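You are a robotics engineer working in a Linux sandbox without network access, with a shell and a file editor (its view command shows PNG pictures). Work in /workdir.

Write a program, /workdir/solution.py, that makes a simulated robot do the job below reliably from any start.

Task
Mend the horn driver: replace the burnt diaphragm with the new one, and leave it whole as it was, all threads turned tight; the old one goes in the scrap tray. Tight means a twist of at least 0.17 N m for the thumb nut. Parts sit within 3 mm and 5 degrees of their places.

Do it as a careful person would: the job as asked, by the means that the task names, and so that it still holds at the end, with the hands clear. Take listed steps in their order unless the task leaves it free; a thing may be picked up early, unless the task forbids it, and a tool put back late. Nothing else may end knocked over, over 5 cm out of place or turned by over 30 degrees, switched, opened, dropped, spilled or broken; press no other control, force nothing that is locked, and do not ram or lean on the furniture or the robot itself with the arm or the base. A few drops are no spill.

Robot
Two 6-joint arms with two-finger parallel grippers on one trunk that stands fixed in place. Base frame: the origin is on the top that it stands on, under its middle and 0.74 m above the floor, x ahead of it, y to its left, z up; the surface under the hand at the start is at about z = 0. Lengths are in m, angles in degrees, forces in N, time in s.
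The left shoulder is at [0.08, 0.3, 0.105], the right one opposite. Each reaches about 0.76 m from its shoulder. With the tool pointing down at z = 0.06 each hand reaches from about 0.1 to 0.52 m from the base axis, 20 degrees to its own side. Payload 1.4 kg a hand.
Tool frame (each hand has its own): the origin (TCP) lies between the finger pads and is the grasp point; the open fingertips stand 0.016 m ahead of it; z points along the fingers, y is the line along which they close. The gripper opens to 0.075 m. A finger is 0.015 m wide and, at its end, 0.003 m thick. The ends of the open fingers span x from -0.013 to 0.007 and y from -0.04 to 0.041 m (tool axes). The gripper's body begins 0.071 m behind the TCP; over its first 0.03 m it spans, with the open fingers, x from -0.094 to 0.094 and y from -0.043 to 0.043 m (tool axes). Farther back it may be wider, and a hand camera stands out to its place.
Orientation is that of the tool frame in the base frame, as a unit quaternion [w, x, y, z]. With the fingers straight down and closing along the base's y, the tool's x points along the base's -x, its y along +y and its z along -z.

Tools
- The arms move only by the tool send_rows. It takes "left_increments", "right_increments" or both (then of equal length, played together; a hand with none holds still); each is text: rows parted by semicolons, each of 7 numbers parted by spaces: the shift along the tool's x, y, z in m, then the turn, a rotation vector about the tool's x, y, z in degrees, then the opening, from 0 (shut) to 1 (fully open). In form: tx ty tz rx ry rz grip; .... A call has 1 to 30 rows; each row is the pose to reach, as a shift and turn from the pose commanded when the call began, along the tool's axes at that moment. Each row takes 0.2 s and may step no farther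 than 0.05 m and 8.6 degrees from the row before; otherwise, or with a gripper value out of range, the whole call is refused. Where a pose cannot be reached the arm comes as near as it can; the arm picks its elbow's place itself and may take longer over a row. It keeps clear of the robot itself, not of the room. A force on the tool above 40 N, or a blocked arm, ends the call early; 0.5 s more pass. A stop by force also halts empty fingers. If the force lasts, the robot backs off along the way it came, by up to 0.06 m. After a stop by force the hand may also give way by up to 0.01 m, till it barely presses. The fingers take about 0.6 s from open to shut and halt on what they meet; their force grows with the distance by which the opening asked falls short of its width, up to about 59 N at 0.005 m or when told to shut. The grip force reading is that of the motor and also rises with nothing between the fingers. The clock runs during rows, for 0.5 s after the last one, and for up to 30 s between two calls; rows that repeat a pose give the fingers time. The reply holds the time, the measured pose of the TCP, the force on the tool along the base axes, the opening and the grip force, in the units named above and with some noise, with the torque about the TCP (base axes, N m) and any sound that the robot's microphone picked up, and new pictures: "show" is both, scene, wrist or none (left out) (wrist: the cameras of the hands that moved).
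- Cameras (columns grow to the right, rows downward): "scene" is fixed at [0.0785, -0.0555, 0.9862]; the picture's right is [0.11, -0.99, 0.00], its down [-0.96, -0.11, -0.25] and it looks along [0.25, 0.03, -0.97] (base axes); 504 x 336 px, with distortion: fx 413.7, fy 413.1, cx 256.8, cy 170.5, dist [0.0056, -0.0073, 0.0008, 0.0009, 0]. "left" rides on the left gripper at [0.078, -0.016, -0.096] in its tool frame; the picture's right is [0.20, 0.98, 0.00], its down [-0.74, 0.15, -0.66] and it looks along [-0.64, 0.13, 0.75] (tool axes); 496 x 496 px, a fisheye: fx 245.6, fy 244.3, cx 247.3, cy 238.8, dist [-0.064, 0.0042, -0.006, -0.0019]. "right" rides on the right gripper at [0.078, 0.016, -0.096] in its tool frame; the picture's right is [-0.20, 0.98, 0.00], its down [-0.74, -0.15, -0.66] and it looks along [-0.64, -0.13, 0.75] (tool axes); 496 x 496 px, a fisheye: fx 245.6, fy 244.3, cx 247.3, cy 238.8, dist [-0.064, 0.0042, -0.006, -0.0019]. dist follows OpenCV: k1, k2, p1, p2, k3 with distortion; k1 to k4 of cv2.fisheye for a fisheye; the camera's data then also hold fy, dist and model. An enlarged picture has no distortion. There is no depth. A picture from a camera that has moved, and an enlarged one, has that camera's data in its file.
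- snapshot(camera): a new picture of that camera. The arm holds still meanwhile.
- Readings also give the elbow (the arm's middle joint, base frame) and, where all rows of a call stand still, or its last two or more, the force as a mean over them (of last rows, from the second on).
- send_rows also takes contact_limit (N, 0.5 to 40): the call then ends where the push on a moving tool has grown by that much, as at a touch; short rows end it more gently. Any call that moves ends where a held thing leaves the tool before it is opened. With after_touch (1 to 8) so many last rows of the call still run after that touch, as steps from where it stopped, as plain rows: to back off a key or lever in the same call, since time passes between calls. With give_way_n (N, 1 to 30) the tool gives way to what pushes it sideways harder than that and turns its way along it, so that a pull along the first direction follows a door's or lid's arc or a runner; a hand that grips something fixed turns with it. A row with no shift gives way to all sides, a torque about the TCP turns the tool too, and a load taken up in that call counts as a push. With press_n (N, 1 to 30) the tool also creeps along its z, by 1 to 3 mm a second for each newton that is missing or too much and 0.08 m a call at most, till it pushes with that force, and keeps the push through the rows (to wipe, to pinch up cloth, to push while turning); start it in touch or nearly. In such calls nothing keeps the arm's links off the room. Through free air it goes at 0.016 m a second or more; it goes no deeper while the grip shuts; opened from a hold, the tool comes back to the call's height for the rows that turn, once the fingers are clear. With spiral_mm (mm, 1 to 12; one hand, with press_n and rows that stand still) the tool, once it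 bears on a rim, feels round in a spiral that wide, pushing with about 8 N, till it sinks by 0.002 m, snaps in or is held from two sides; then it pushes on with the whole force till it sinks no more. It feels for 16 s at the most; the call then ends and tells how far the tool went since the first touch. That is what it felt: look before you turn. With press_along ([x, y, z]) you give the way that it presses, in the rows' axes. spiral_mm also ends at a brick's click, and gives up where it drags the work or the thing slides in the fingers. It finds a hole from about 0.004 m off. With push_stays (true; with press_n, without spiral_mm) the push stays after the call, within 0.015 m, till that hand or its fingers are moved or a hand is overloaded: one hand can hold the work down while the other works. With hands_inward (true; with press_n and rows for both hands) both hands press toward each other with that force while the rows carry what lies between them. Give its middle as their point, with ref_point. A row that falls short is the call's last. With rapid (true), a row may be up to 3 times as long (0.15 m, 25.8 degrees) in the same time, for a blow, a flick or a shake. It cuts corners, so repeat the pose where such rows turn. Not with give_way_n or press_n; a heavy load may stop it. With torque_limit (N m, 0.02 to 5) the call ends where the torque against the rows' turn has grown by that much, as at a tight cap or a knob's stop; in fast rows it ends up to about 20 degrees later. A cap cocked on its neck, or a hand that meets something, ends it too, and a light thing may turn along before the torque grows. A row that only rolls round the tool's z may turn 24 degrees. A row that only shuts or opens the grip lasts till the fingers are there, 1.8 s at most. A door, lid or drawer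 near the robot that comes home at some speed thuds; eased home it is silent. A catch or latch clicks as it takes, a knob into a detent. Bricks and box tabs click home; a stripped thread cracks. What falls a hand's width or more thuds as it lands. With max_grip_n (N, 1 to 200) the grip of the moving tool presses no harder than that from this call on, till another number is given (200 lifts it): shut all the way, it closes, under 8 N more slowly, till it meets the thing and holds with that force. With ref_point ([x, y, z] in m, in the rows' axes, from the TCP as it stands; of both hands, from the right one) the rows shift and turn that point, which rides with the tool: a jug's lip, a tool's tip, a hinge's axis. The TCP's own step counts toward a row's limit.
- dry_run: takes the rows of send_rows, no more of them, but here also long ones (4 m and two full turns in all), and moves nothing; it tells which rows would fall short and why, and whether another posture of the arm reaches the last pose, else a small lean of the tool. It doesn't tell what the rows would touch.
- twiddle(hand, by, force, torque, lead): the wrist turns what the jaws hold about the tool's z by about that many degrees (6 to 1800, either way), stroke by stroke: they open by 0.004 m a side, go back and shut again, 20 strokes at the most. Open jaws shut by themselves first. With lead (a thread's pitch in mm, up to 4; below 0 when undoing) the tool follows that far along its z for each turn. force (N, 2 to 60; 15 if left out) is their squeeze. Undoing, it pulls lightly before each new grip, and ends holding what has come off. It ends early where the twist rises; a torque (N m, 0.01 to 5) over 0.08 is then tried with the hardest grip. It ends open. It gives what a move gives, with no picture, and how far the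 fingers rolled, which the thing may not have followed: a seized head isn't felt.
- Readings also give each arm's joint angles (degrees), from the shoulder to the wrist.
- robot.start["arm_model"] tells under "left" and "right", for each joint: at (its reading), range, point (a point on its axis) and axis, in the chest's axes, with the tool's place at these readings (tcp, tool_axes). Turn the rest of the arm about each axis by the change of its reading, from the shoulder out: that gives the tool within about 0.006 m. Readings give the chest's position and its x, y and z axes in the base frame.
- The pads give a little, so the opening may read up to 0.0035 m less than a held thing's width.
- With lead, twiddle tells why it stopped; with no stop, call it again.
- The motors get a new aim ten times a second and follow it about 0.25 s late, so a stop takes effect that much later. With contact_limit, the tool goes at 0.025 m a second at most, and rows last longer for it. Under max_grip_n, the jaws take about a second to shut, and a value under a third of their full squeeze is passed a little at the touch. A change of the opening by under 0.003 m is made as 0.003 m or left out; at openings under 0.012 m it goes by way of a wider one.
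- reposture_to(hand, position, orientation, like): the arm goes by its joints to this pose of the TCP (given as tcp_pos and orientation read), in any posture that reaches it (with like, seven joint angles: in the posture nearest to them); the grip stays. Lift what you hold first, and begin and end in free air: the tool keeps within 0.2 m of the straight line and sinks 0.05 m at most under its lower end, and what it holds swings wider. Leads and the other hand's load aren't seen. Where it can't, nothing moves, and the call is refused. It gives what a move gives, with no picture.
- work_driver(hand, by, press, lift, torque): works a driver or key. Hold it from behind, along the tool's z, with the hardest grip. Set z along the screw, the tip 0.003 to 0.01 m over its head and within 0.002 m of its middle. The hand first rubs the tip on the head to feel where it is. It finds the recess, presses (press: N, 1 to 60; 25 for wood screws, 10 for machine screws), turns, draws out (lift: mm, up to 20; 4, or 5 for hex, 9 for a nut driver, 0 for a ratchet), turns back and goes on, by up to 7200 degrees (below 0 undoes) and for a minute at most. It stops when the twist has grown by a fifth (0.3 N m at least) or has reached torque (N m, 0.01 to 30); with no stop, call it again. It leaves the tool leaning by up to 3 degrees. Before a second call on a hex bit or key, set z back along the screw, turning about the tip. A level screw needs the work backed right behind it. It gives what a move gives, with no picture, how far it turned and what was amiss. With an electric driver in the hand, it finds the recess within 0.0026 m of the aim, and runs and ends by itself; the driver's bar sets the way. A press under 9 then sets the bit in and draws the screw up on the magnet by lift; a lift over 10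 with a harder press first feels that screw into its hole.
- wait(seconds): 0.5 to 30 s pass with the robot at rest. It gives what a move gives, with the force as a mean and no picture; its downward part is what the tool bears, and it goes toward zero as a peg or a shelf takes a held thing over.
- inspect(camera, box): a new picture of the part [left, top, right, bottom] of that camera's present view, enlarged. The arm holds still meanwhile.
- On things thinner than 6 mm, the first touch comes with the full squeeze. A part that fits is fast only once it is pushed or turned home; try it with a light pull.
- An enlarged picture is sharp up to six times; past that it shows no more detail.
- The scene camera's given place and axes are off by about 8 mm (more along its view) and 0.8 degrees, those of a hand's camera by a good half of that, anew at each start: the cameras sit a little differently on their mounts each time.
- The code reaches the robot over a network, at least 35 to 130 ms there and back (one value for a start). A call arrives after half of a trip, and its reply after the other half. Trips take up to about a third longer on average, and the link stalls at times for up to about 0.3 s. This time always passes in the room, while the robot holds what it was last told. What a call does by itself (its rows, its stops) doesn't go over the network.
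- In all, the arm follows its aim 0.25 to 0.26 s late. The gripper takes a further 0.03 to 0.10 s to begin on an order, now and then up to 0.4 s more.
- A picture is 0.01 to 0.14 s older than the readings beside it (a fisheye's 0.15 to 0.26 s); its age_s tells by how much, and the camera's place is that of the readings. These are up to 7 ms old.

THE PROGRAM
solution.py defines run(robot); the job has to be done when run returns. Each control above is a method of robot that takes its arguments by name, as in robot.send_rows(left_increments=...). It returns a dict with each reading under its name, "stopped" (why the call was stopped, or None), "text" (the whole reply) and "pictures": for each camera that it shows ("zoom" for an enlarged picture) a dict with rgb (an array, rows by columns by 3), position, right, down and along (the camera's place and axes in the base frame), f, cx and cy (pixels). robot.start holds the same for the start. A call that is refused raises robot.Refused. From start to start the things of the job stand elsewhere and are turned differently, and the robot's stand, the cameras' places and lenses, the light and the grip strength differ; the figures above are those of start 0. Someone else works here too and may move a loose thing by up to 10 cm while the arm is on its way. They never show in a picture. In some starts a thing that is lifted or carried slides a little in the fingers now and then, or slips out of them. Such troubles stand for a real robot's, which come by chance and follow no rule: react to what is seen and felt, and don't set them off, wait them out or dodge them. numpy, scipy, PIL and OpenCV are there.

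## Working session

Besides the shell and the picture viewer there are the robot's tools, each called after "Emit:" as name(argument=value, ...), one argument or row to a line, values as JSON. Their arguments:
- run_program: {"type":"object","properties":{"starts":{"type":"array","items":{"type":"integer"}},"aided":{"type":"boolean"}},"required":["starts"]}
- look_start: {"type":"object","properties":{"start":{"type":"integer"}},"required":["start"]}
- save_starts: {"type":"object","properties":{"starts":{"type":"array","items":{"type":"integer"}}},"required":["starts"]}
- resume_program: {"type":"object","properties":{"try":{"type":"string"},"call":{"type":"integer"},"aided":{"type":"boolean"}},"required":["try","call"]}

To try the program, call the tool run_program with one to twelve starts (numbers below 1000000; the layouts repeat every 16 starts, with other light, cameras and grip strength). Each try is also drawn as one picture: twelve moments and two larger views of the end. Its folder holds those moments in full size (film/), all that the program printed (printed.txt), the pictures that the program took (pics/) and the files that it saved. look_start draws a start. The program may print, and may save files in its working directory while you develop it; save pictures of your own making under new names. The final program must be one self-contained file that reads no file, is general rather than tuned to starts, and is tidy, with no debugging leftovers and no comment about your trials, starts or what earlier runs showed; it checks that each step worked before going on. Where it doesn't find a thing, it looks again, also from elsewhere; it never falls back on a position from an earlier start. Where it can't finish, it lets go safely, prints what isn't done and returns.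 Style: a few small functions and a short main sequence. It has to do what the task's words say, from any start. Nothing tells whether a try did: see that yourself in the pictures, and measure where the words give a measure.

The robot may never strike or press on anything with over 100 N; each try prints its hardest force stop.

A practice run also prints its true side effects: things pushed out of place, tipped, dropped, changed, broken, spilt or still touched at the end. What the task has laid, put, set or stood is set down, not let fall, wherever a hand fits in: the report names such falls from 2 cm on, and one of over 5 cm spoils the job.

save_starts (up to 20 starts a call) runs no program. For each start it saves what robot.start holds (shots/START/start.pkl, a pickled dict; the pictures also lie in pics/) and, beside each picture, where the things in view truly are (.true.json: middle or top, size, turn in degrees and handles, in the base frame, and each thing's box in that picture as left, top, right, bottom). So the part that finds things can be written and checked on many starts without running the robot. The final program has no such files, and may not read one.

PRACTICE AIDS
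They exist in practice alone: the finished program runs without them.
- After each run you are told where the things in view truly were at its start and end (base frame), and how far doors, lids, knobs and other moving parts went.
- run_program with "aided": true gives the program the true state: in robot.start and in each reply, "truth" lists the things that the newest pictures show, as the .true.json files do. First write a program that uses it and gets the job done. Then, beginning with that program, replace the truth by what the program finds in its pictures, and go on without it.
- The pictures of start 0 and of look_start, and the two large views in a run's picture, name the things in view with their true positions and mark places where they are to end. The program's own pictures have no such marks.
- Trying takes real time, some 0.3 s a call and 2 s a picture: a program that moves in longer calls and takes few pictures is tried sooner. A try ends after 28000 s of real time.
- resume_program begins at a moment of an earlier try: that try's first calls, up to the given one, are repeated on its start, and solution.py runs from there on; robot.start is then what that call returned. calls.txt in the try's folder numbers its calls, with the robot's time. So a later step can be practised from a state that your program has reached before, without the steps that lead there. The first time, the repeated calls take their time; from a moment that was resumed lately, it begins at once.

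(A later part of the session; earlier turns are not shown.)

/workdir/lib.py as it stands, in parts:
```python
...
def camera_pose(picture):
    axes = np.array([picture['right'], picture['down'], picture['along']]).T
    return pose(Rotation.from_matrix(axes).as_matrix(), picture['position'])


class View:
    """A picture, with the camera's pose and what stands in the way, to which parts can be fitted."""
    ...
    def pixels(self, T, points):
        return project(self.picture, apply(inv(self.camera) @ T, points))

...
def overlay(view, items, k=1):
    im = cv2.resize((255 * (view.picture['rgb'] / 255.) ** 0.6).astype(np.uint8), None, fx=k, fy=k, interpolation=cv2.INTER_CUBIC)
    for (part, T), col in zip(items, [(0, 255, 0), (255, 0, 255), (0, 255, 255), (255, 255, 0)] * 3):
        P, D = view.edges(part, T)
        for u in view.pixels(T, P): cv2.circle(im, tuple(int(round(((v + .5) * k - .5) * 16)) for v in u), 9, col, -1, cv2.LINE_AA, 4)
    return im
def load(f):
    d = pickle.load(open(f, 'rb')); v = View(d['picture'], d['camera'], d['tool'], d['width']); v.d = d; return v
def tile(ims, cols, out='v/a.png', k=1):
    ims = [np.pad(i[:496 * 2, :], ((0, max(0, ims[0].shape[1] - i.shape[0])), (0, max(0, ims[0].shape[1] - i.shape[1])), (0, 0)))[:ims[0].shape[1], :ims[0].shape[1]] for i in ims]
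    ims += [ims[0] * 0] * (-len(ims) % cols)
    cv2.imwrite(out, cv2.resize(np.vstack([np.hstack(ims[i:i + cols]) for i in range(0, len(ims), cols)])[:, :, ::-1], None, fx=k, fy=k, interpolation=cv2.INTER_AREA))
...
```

View /workdir/v/a.png

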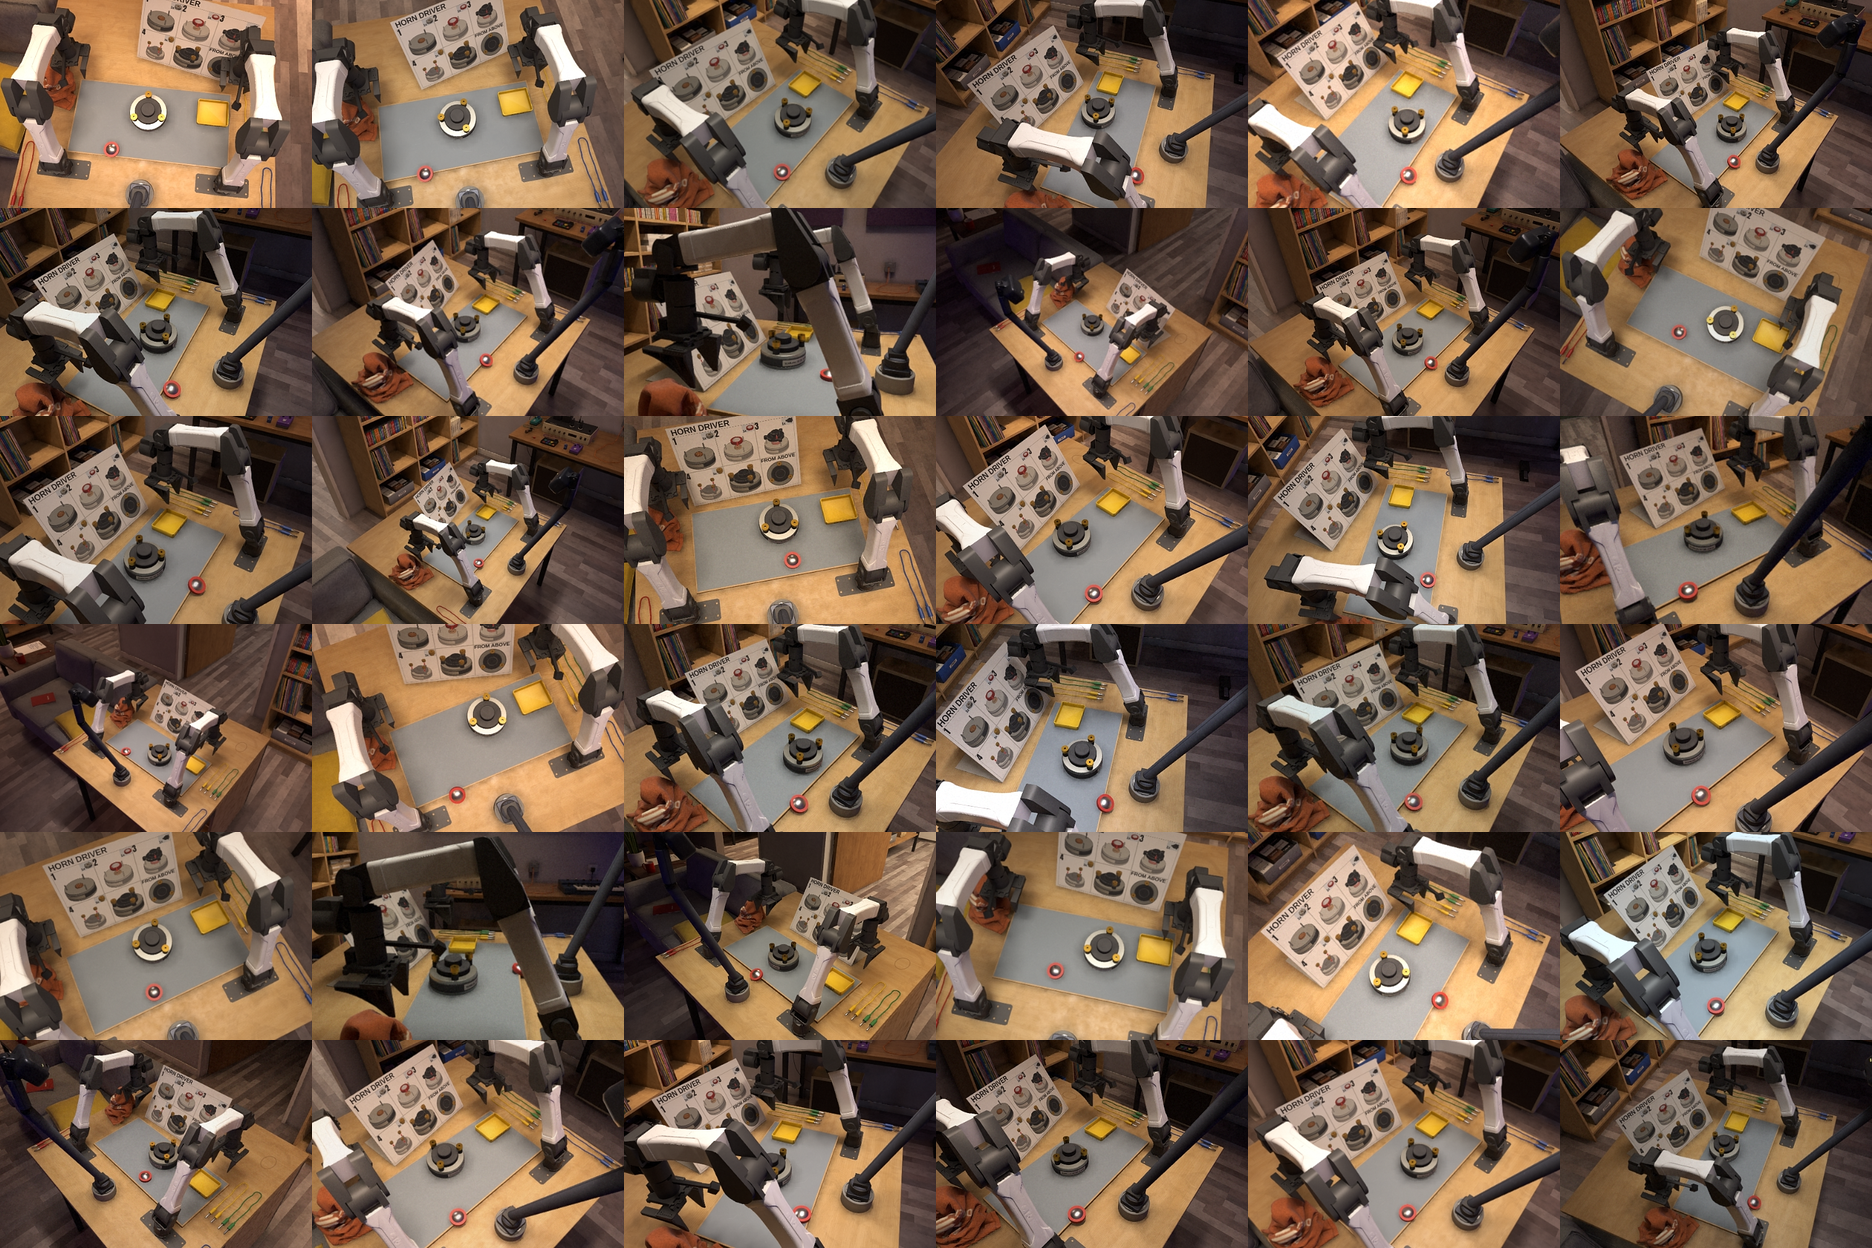

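```bash
cd /workdir; cat > t15.py <<'E'
from lib import *
ims=[]
for s in (2,4,6,9,14,20,26,29):
    st=pickle.load(open('shots/%d/start.pkl'%s,'rb')); p=st['pictures']['scene']
    v=View(p,camera_pose(p))
    im=overlay(v,[([(0,0,.045,0,.03,'tbs'),(0,0,.016,.03,.5,'s')],np.eye(4))],3)
    c=v.pixels(np.eye(4),np.array([[0,0,.1]]))[0]*3
    im=np.pad(im,((300,300),(300,300),(0,0))); x,y=(c+300).astype(int)
    ims.append(im[y-240:y+240,x-240:x+240]); print(s,p['position'],p.get('dist'))
tile(ims,4)
E
python3 t15.py
```

```text
2 [-0.08  0.41  0.85] [ 0.01 -0.01  0.    0.    0.  ]
4 [-0.08  0.42  0.9 ] [ 0.01 -0.01  0.    0.    0.  ]
6 [-0.03  0.55  0.76] [ 0.01 -0.01  0.    0.    0.  ]
9 [-0.44 -0.77  1.35] [ 0.01 -0.01  0.    0.    0.  ]
14 [-0.05  0.01  0.97] [ 0.01 -0.01  0.    0.    0.  ]
20 [-0.19  0.52  0.75] [ 0.01 -0.01  0.    0.    0.  ]
26 [-0.42 -0.71  0.87] [ 0.01 -0.01  0.    0.    0.  ]
29 [-0.08  0.44  0.78] [ 0.01 -0.01  0.    0.    0.  ]
```

View /workdir/v/a.png

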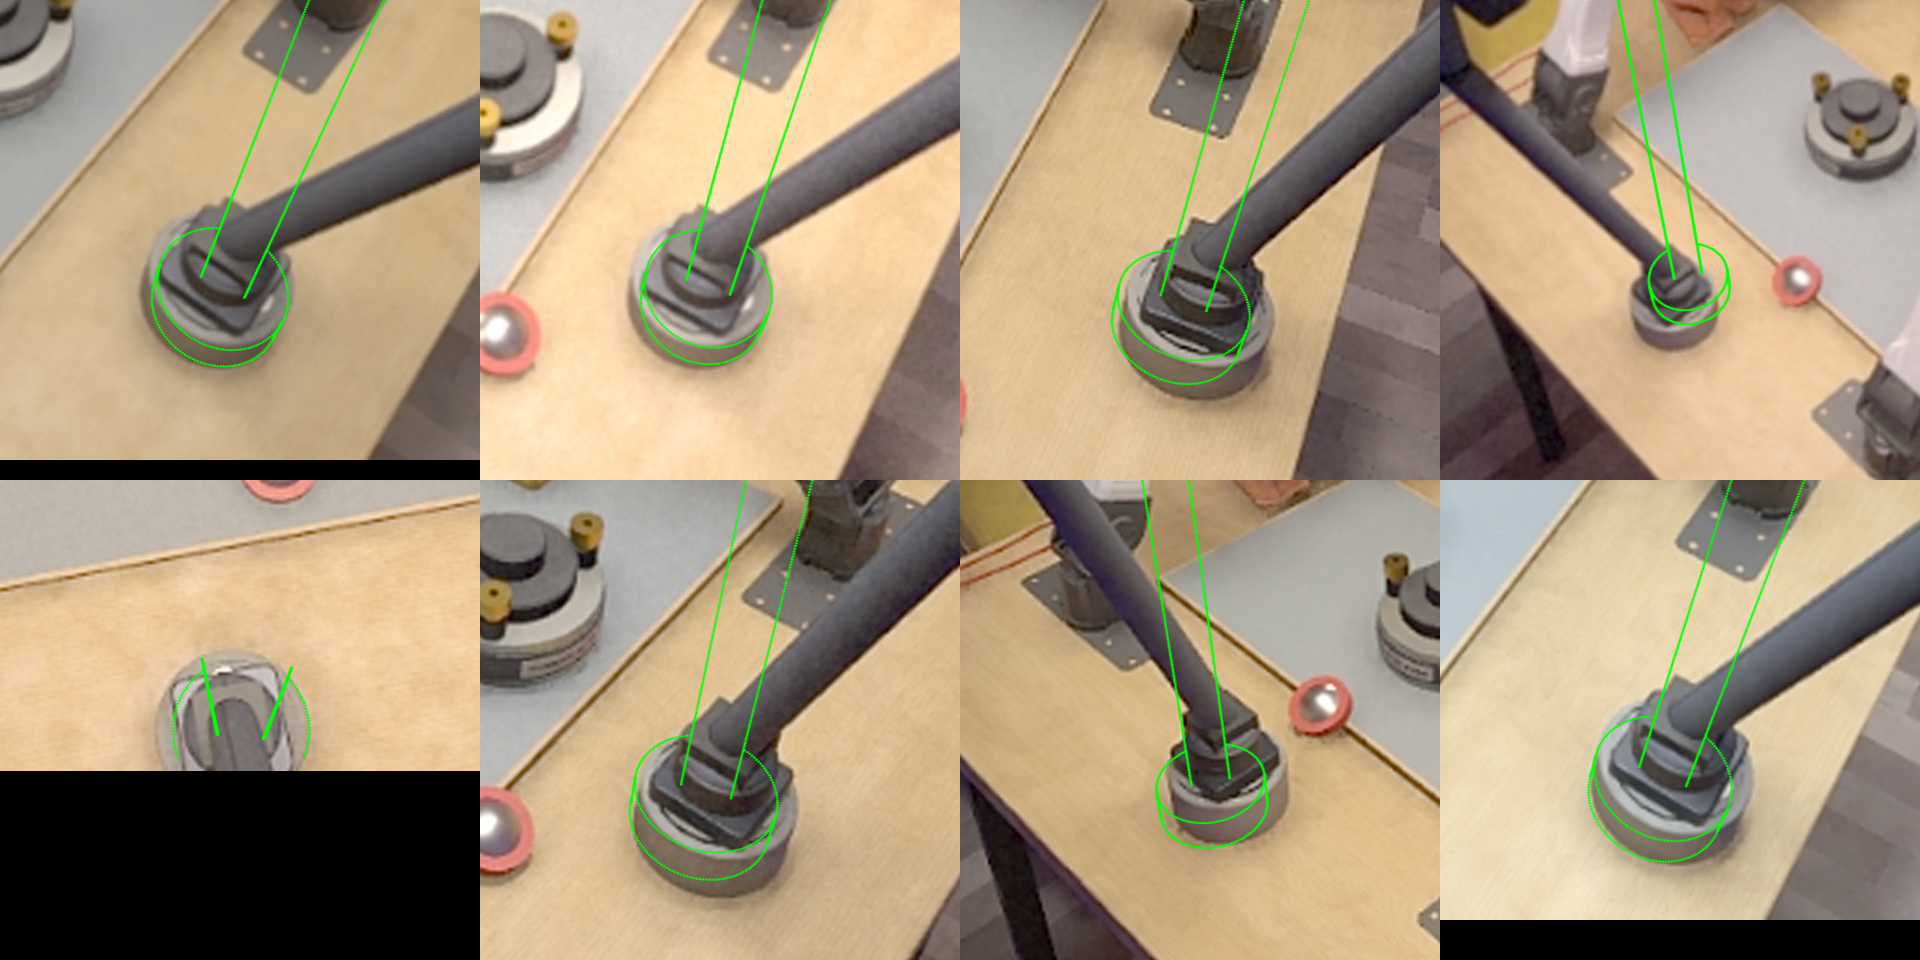

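```bash
cd /workdir && ls && cat mk.sh && cat src/a_geo.py src/b_parts.py
```

```text
dev
hough.py
lib.py
mk.sh
mont.py
pics
runs
shots
solution.py
src
start0
t1.py
t10.py
t11.py
t12.py
t13.py
t14.py
t15.py
t2.py
t3.py
t4.py
t5.py
t6.py
t7.py
t8.py
t9.py
tab.py
v
#!/bin/sh
cat src/a_geo.py src/b_parts.py src/c_vis.py src/d_arm.py src/dbg.py "$@" > solution.py
cat src/a_geo.py src/b_parts.py src/c_vis.py src/d_arm.py src/dbg.py > lib.py
import cv2
import numpy as np
from scipy.optimize import least_squares
from scipy.spatial import ConvexHull
from scipy.spatial.transform import Rotation

inv, norm = np.linalg.inv, np.linalg.norm
UP = np.array([0., 0., 1.])


def pose(R=np.eye(3), t=(0, 0, 0)):
    T = np.eye(4)
    T[:3, :3], T[:3, 3] = R, t
    return T


def shift(x=0., y=0., z=0.):
    return pose(t=(x, y, z))


def rot(v):
    return cv2.Rodrigues(np.asarray(v, float))[0]


def spin(degrees):
    return pose(rot([0, 0, np.radians(degrees)]))


def twist(x):
    return pose(rot(x[3:]), x[:3])


def untwist(T):
    return np.r_[T[:3, 3], Rotation.from_matrix(T[:3, :3]).as_rotvec()]


def apply(T, X):
    return np.asarray(X) @ T[:3, :3].T + T[:3, 3]


def heading(v):
    return np.degrees(np.arctan2(v[1], v[0]))


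def wrap(angle, period=360):
    return (angle + period / 2) % period - period / 2


def tilt(T):
    return np.degrees(np.arccos(min(1, abs(T[2, 2]))))


def downward(point, yaw):
    """Tool pose with the fingers straight down and the camera looking along the heading yaw."""
    return pose(t=point) @ spin(yaw) @ pose(np.diag([-1., 1., -1.]))


def grid(*axes):
    """All points of a lattice; each axis is given as (half the count, step)."""
    lines = [np.arange(-n, n + 1) * step for n, step in axes]
    return np.stack(np.meshgrid(*lines, indexing='ij'), -1).reshape(-1, len(axes))


# A part is a list of upright cylinders (x, y, radius, bottom, top, edges) in its own frame, whose
# origin is the middle of its foot. Edges: t top rim, b bottom rim, s sides, 12 twelve-sided.
BOARD = .012
PLATE, EAR = .046, .064
STUDS = [.058 * np.array([np.cos(a), np.sin(a)]) for a in np.radians([0, 120, 240])]
MAGNET = [(0, 0, .072, .008, .036, 'tbs'), (0, 0, .070, .036, .045, 'ts'), (0, 0, .069, .045, PLATE, 't')]
COVER = [(0, 0, .050, 0, .016, 'tbs'), (0, 0, .048, .016, .018, 't'), (0, 0, .026, .018, .038, 'tbs'),
         (0, 0, .024, .038, .040, 't')] + [(x, y, .0105, 0, .018, 'tbs') for x, y in STUDS]
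NUT = [(0, 0, .0125, .007, .020, 'tbs12'), (0, 0, .0032, .019, .020, 't'), (0, 0, .0083, 0, .007, 'bs')]
ROUND_NUT = [(0, 0, .0122, .007, .020, 'tbs')] + NUT[1:]
# The outline of a finger (x, outward, z in the tool frame), from its back over the tip to its front.
FINGER = np.array([[8.3, 16.5, -40], [7.2, 6.5, -13.5], [5.8, 2.5, 15.9], [4.4, .2, 16.3], [-6.6, 0, 15.8],
                   [-31.3, .5, -15]]) / 1000


def moved(part, x=0., y=0., z=0.):
    return [(a + x, b + y, r, lo + z, hi + z, edges) for a, b, r, lo, hi, edges in part]
```

```bash
cd /workdir && cat src/c_vis.py src/d_arm.py
```

```text
def outline(part, eye, step):
    """Points and tangents along the edges of a part, as they lie for an eye."""
    points, tangents = [], []
    for x, y, r, lo, hi, edges in part:
        n = 12 * max(1, round(2 * np.pi * r / step / 12))
        a = (np.arange(n) + .5) * 2 * np.pi / n
        face = (a // (np.pi / 6) + .5) * np.pi / 6 if '12' in edges else a
        out = r * (np.cos(np.pi / 12) / np.cos(a - face) if '12' in edges else 1)
        for z, rim in ((hi, 't'), (lo, 'b')):
            if rim in edges:
                points.append(np.c_[x + out * np.cos(a), y + out * np.sin(a), np.full(n, z)])
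                tangents.append(np.c_[-np.sin(face), np.cos(face), np.zeros(n)])
        away = np.hypot(eye[0] - x, eye[1] - y)
        if 's' in edges and away > 1.1 * r:
            m = max(2, int((hi - lo) / step))
            for sign in (1, -1):
                a = np.arctan2(eye[1] - y, eye[0] - x) + sign * np.arccos(r / away)
                a = np.round(a / (np.pi / 6)) * np.pi / 6 if '12' in edges else a
                points.append([(x + r * np.cos(a), y + r * np.sin(a), z) for z in np.linspace(lo, hi, 2 * m + 1)[1::2]])
                tangents.append(np.tile(UP, (m, 1)))
    return np.vstack(points), np.vstack(tangents)


def behind_part(points, eye, part, grow):
    """Which of the points the part, grown by a margin, hides from the eye."""
    S = np.array([(x, y, r * (.966 if '12' in edges else 1), lo, hi) for x, y, r, lo, hi, edges in part])
    d = (eye - points)[:, None] + 1e-9
    o = points[:, None, :2] - S[:, :2]
    a, b = (d[..., :2] ** 2).sum(-1), (o * d[..., :2]).sum(-1)
    disc = b * b - a * ((o * o).sum(-1) - (S[:, 2] + grow) ** 2)
    root = np.sqrt(np.maximum(disc, 0))
    za, zb = ((z - points[:, 2:]) / d[..., 2] for z in (S[:, 3] - grow, S[:, 4] + grow))
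    enter = np.maximum(np.maximum((-b - root) / a, np.minimum(za, zb)), 0)
    leave = np.minimum(np.minimum((-b + root) / a, np.maximum(za, zb)), 1)
    return ((disc > 0) & (leave > enter)).any(1)


def behind_fingers(points, eye, width):
    """Which of the points (tool frame) the gripper hides from the eye."""
    finger = np.vstack([FINGER, [[-.007, .003, .016], [.012, 0, -.07], [.012, .03, -.07], [-.075, 0, -.07], [-.075, .03, -.07]]])
    body = grid((1, .07), (1, .06), (1, .01)) + [-.05, 0, -.075]
    hidden = np.zeros(len(points), bool)
    for corners in ((finger + [0, width / 2, 0]), (finger + [0, width / 2, 0]) * [1, -1, 1], body):
        planes = ConvexHull(corners).equations
        rate = (eye - points) @ planes[:, :3].T + 1e-12
        at = (.0007 - points @ planes[:, :3].T - planes[:, 3]) / rate
        hidden |= np.where(rate < 0, at, 0).max(1).clip(0) < np.where(rate > 0, at, 1).min(1).clip(None, 1)
    return hidden


def project(lens, points):
    """Pixels of points that are given in the camera's frame."""
    x, y, z = np.moveaxis(points, -1, 0)
    if lens.get('model') == 'fisheye':
        r = np.hypot(x, y) + 1e-9
        angle = np.arctan2(r, z)
        scale = angle * np.polyval([*lens['dist'][::-1], 1], angle ** 2) / r
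    else:
        scale = 1 / np.maximum(z, 1e-3)
    return np.stack([lens['cx'] + lens['f'] * x * scale, lens['cy'] + lens.get('fy', lens['f']) * y * scale], -1)


def camera_pose(picture):
    axes = np.array([picture['right'], picture['down'], picture['along']]).T
    return pose(Rotation.from_matrix(axes).as_matrix(), picture['position'])


class View:
    """A picture, with the camera's pose and what stands in the way, to which parts can be fitted."""

    def __init__(self, picture, camera, tool=None, width=0.):
        self.picture, self.camera, self.tool, self.width = picture, camera, tool, width
        self.image = cv2.GaussianBlur(np.sqrt(picture['rgb'].astype(np.float32) + 4) * 16, (0, 0), .8)
        self.screens = []

    def pixels(self, T, points):
        return project(self.picture, apply(inv(self.camera) @ T, points))

    def sample(self, image, uv):
        uv = uv.astype(np.float32)
        return cv2.remap(image, uv[..., 0], uv[..., 1], cv2.INTER_LINEAR, borderMode=cv2.BORDER_REPLICATE)

    def clear(self, points):
        """Which of the points (base frame) are in plain view."""
        uv = self.pixels(np.eye(4), points)
        ok = ((uv > 3) & (uv < np.array(self.image.shape[1::-1]) - 4)).all(1)
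        both = np.vstack([points, self.camera[:3, 3]])
        if self.tool is not None:
            local = apply(inv(self.tool), both)
            ok &= ~behind_fingers(local[:-1], local[-1], self.width)
        for part, T in self.screens:
            local = apply(inv(T), both)
            ok &= ~behind_part(local[:-1], local[-1], part, .0008)
        return ok

    def edges(self, part, T, step=.002):
        """The visible edge points of a part at a pose, with their tangents."""
        eye = (inv(T) @ self.camera)[:3, 3]
        points, tangents = outline(part, eye, step)
        ok = ~behind_part(points, eye, part, -.0003) & self.clear(apply(T, points))
        return points[ok], tangents[ok]

    def normals(self, T, points, tangents):
        uv = self.pixels(T, points)
        along = self.pixels(T, points + 1e-4 * tangents) - uv
        return uv, along[:, ::-1] * [1, -1] / (norm(along, axis=1)[:, None] + 1e-12)

    def nearest_edges(self, uv, normal, reach):
        """For each point, how far along its normal the likeliest edge lies, and how clear that is."""
        steps = np.arange(-reach - 1, reach + 2)
        line = uv[:, None] + steps[:, None] * normal[:, None]
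        across = (normal[:, ::-1] * [1, -1])[:, None]
        colour = sum(self.sample(self.image, line + k * across) for k in (-1.5, 0, 1.5)) / 3
        slope = norm(colour[:, 2:] - colour[:, :-2], axis=2)
        steps, middle = steps[2:-2], slope[:, 1:-1]
        peak = (middle >= slope[:, 2:]) & (middle > slope[:, :-2])
        best = (peak * np.sqrt(middle) * np.exp(-2 * (steps / reach) ** 2)).argmax(1)
        row = np.arange(len(best))
        a, b, c = (slope[row, best + k] for k in range(3))
        weight = np.clip((b - 4) / 16, 0, 1) * peak[row, best]
        return (weight > 0) * (steps[best] + .5 * (a - c) / np.minimum(a - 2 * b + c, -1e-6)), weight

    def refine(self, edges_at, T, slack, reaches=(12, 9, 6, 4, 3, 3)):
        """Moves a pose till its edges lie on those of the picture; also gives the share that do."""
        first, stiffness = T, np.diag(4 / np.asarray(slack, float) ** 2)
        for reach in reaches:
            points, tangents = edges_at(T)
            if len(points) < 12:
                return first, 0.
            uv, normal = self.normals(T, points, tangents)
            off, clarity = self.nearest_edges(uv, normal, reach)
            J = np.stack([((self.pixels(T @ twist(e), points) - uv) * normal).sum(1) for e in np.eye(6) * 1e-5], 1) / 1e-5
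            x, gone = np.zeros(6), untwist(inv(first) @ T)
            for scale in (.6, .4, .25, .2):
                weight = clarity / (1 + ((off - J @ x) / (scale * reach)) ** 2) ** 2
                x = np.linalg.solve(J.T @ (J * weight[:, None]) + stiffness, J.T @ (weight * off) - stiffness @ gone)
            T = T @ twist(x)
        return T, float(np.mean(clarity * (np.abs(off - J @ x) < 1)))

    def search(self, edges_at, poses, shifts, blur=2.):
        """Of all the poses, each with all the shifts, the one whose edges run most like the picture's."""
        smooth = cv2.GaussianBlur(self.image, (0, 0), blur)
        gx, gy = cv2.Sobel(smooth, -1, 1, 0) / 8, cv2.Sobel(smooth, -1, 0, 1) / 8
        xx, yy, xy = (gx * gx).sum(2), (gy * gy).sum(2), (gx * gy).sum(2)
        field = np.dstack([xx - yy, 2 * xy]) / (xx + yy + 4)[..., None]
        best = (-1., poses[0])
        for T in poses:
            points, tangents = edges_at(T)
            if len(points) >= 12:
                nx, ny = self.normals(T, points, tangents)[1].T
                found = self.sample(field, self.pixels(np.eye(4), apply(T, points) + shifts[:, None]))
                score = (found * np.c_[nx * nx - ny * ny, 2 * nx * ny]).sum(2).mean(1)
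                if score.max() > best[0]:
                    best = (score.max(), pose(t=shifts[score.argmax()]) @ T)
        return best[1]

    def fit(self, part, poses, shifts, slack, step=.002):
        T = self.search(lambda T: self.edges(part, T, 2 * step), poses, shifts)
        return self.refine(lambda T: self.edges(part, T, step), T, slack)


def finger_edges(width):
    points, tangents = [], []
    for side in (1, -1):
        corners = (FINGER + [0, width / 2, 0]) * [1, side, 1]
        for a, b, n in zip(corners, corners[1:], (10, 20, 2, 10, 14)):
            points.append(np.linspace(a, b, n + 2)[1:-1])
            tangents.append(np.tile(b - a, (n, 1)))
    return np.vstack(points), np.vstack(tangents)


STICK = np.array([.15, .5, .35, .22, .3, .3])  # degrees by which each joint trails its aim
PLAY = np.array([.17, 0, 0, 0, .1, 0])  # degrees by which a link trails its motor, where no weight bears on it


class Arm:
    """The kinematics of one arm, from the robot's own model of it."""

    def __init__(self, start, side):
        model, used = start['arm_model'][side], [0, 1, 3, 4, 5, 6]
        chest = np.array(start['chest position'])
        self.at = np.array(model['at'])[used]
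        self.low, self.high = np.array(model['range'])[used].T
        self.points = np.array(model['point'])[used] + chest
        self.axes = np.array(model['axis'])[used]
        self.axes /= norm(self.axes, axis=1)[:, None]
        self.tool = pose(Rotation.from_matrix(np.array(model['tool_axes']).T).as_matrix(), model['tcp'] + chest)

    def forward(self, joints):
        """The tool's pose and the Jacobian."""
        T, points, axes = np.eye(4), [], []
        for axis, point, angle in zip(self.axes, self.points, np.radians(joints - self.at)):
            points.append(apply(T, point))
            axes.append(T[:3, :3] @ axis)
            R = rot(axis * angle)
            T = T @ pose(R, point - R @ point)
        T = T @ self.tool
        return T, np.vstack([np.cross(axes, T[:3, 3] - points).T, np.transpose(axes)])

    def bearing(self, point):
        return heading(point[:2] - self.points[0, :2])

    def inverse(self, T):
        """Joint angles for a pose, heedless of their ranges, and whether they give it."""
        bearing = self.bearing(T[:3, 3])
        roll = wrap(heading(-T[:3, 0]) - bearing)
        joints = np.array([bearing * np.sign(self.axes[0, 2]), 25, 80, 75, 90, roll * np.sign(self.axes[5, 2])])
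        for _ in range(25):
            now, J = self.forward(joints)
            error = np.r_[T[:3, 3] - now[:3, 3], cv2.Rodrigues(T[:3, :3] @ now[:3, :3].T)[0].ravel()]
            if np.abs(error).max() < 2e-5:
                return joints, True
            step = np.degrees(np.linalg.solve(J.T @ J + 1e-6 * np.eye(6), J.T @ error))
            joints = joints + step * min(1, 20 / np.abs(step).max())
        return joints, False


class Hand:
    """One arm with its gripper and camera. Poses are true ones, not the readings, unless so named."""

    def __init__(self, robot, side):
        self.robot, self.side, self.arm, self.reply = robot, side, Arm(robot.start, side), robot.start
        self.lens = robot.start['pictures'][side]
        self.mount = self.given_mount = inv(self.read_pose) @ camera_pose(self.lens)
        self.offsets, self.patch, self.sightings, self.give = np.zeros(6), np.eye(4), [], np.zeros(6)
        self.opening, self.aim, self.lag = min(.075, self.width), self.joints, np.zeros(6)
        self.moving = False

    def reading(self, name):
        return np.array(self.reply[f'{self.side}_{name}'])

    @property
    def width(self):
        return float(self.reading('grip_width'))

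    @property
    def read_pose(self):
        return pose(Rotation.from_quat(np.roll(self.reading('orientation'), -1)).as_matrix(), self.reading('tcp_pos'))

    @property
    def pose(self):
        return self.pose_at(self.joints)

    def pose_at(self, joints):
        return self.patch @ self.arm.forward(joints + self.offsets)[0]

    def joints_for(self, T):
        joints, ok = self.arm.inverse(inv(self.patch) @ T)
        return joints - self.offsets, ok

    def margin(self, T):
        """How many degrees the joints have to spare at a pose."""
        joints, ok = self.joints_for(T)
        return min(*(joints - self.arm.low), *(self.arm.high - joints)) if ok else -99.

    def learn(self, camera):
        """Takes in where the camera truly is, and refits the arm's errors."""
        joints, tool = self.joints, camera @ inv(self.mount)
        self.sightings = [s for s in self.sightings if np.abs(s[0] - joints).max() > 4][-11:] + [(joints, tool)]

        def misfit(x):
            errors = [untwist(inv(T) @ pose(t=x[6:]) @ self.arm.forward(q + x[:6])[0]) for q, T in self.sightings]
            return np.r_[(np.array(errors) / ([.0015] * 3 + [.004] * 3)).ravel(), x[:6] / 2, x[6:] / .008]

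        self.offsets = least_squares(misfit, np.r_[self.offsets, 0, 0, 0], x_scale=[1] * 6 + [.005] * 3, max_nfev=4).x[:6]
        self.patch = tool @ inv(self.arm.forward(joints + self.offsets)[0])

    def look(self, points=None, pad=12):
        """A picture of the hand's camera: whole, or enlarged round some points."""
        if self.moving:
            self.reply, self.moving = self.robot.wait(seconds=.5), False
        if points is None:
            picture = self.robot.snapshot(camera=self.side)['pictures'][self.side]
        else:
            uv = project(self.lens, apply(inv(self.pose @ self.mount), points))
            size = min(np.ptp(uv, axis=0).max() + 2 * pad, 330)
            corner = np.clip((uv.min(0) + uv.max(0) - size) / 2, 30, 465 - size)
            picture = self.robot.inspect(camera=self.side, box=[int(v) for v in (*corner, *(corner + size))])['pictures']['zoom']
        return View(picture, self.pose @ self.mount, self.pose, self.width)

    def calibrate(self):
        """Finds how the camera sits on its mount from where it sees the open fingers."""
        edges = finger_edges(self.width)
        view = self.look(apply(self.pose, edges[0]), pad=20)
        shifts = grid((9, .001), (9, .001), (5, .003)) @ view.camera[:3, :3].T
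        T = view.search(lambda T: edges, [view.tool], shifts)
        T, share = view.refine(lambda T: edges, T, [.02] * 3 + [.001] * 3)
        if share > .6:
            self.mount = inv(T) @ view.camera
        return share

    @property
    def joints(self):
        return self.arm.inverse(self.read_pose)[0] - self.give

    @property
    def goal(self):
        """The pose that the tool would have if nothing held it."""
        return self.pose_at(self.aim)

    def play(self, way, openings=None, free=True, **options):
        """Sends the arm along joint angles, aiming ahead by as much as each joint sticks.

        Where a free tool ends off its aim, the next call makes that good; a held one is left to yield.
        """
        origin = inv(self.arm.forward(self.aim + self.lag + self.give)[0])
        rows = []
        for joints, opening in zip(way, openings or [self.opening] * len(way)):
            lead = 4 * (joints - self.aim) * (np.abs(joints - self.aim) > .06)
            self.lag, self.give = np.clip(self.lag + lead, -STICK, STICK), np.clip(self.give + lead, -PLAY, PLAY)
            command = np.clip(joints + self.lag + self.give, self.arm.low + .3, self.arm.high - .3)
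            step = untwist(origin @ self.arm.forward(command)[0])
            rows.append(' '.join(f'{v:.5f}' for v in (*step[:3], *np.degrees(step[3:]), opening / .075)))
            self.aim, self.opening = joints, opening
        self.reply = self.robot.send_rows(**{self.side + '_increments': '; '.join(rows)}, **options)
        self.moving = True
        if self.reply['stopped']:
            self.aim, self.lag = self.joints, np.zeros(6)
        elif free:
            self.aim, self.lag = self.joints, np.clip(self.lag + self.aim - self.joints, -STICK, STICK)
        return not self.reply['stopped']

    def grip(self, opening, **options):
        self.play([self.aim], [opening], free=False, **options)

    def travel(self, T, pace=.02):
        """Goes to a pose by turning all joints evenly, which keeps them within their ranges."""
        end = np.clip(self.joints_for(T)[0], self.arm.low + 1, self.arm.high - 1)
        way = untwist(inv(self.read_pose) @ self.arm.forward(end)[0])
        n = int(max(np.abs(end - self.aim).max() / 5, norm(way[:3]) / pace, np.degrees(norm(way[3:])) / 6)) + 1
        way = list(np.linspace(self.aim, end, n + 1)[1:])
        return all(self.play(way[i:i + 30]) for i in range(0, n, 30))

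    def step(self, T, pace=.008, **options):
        """Goes to a pose in a straight line."""
        here = self.goal
        way = untwist(inv(here) @ T)
        n = min(30, int(max(norm(way[:3]) / pace, np.degrees(norm(way[3:])) / 5)) + 1)
        return self.play([self.joints_for(here @ twist(way * (k + 1) / n))[0] for k in range(n)], **options)

    def settle(self, T, tolerance=.001, tries=5):
        """Corrects the command till the tool has got to a pose."""
        for _ in range(tries):
            error = untwist(inv(self.pose) @ T)
            if norm(error[:3]) < tolerance and norm(error[3:]) < 15 * tolerance:
                return True
            self.step(T)
        return False
```

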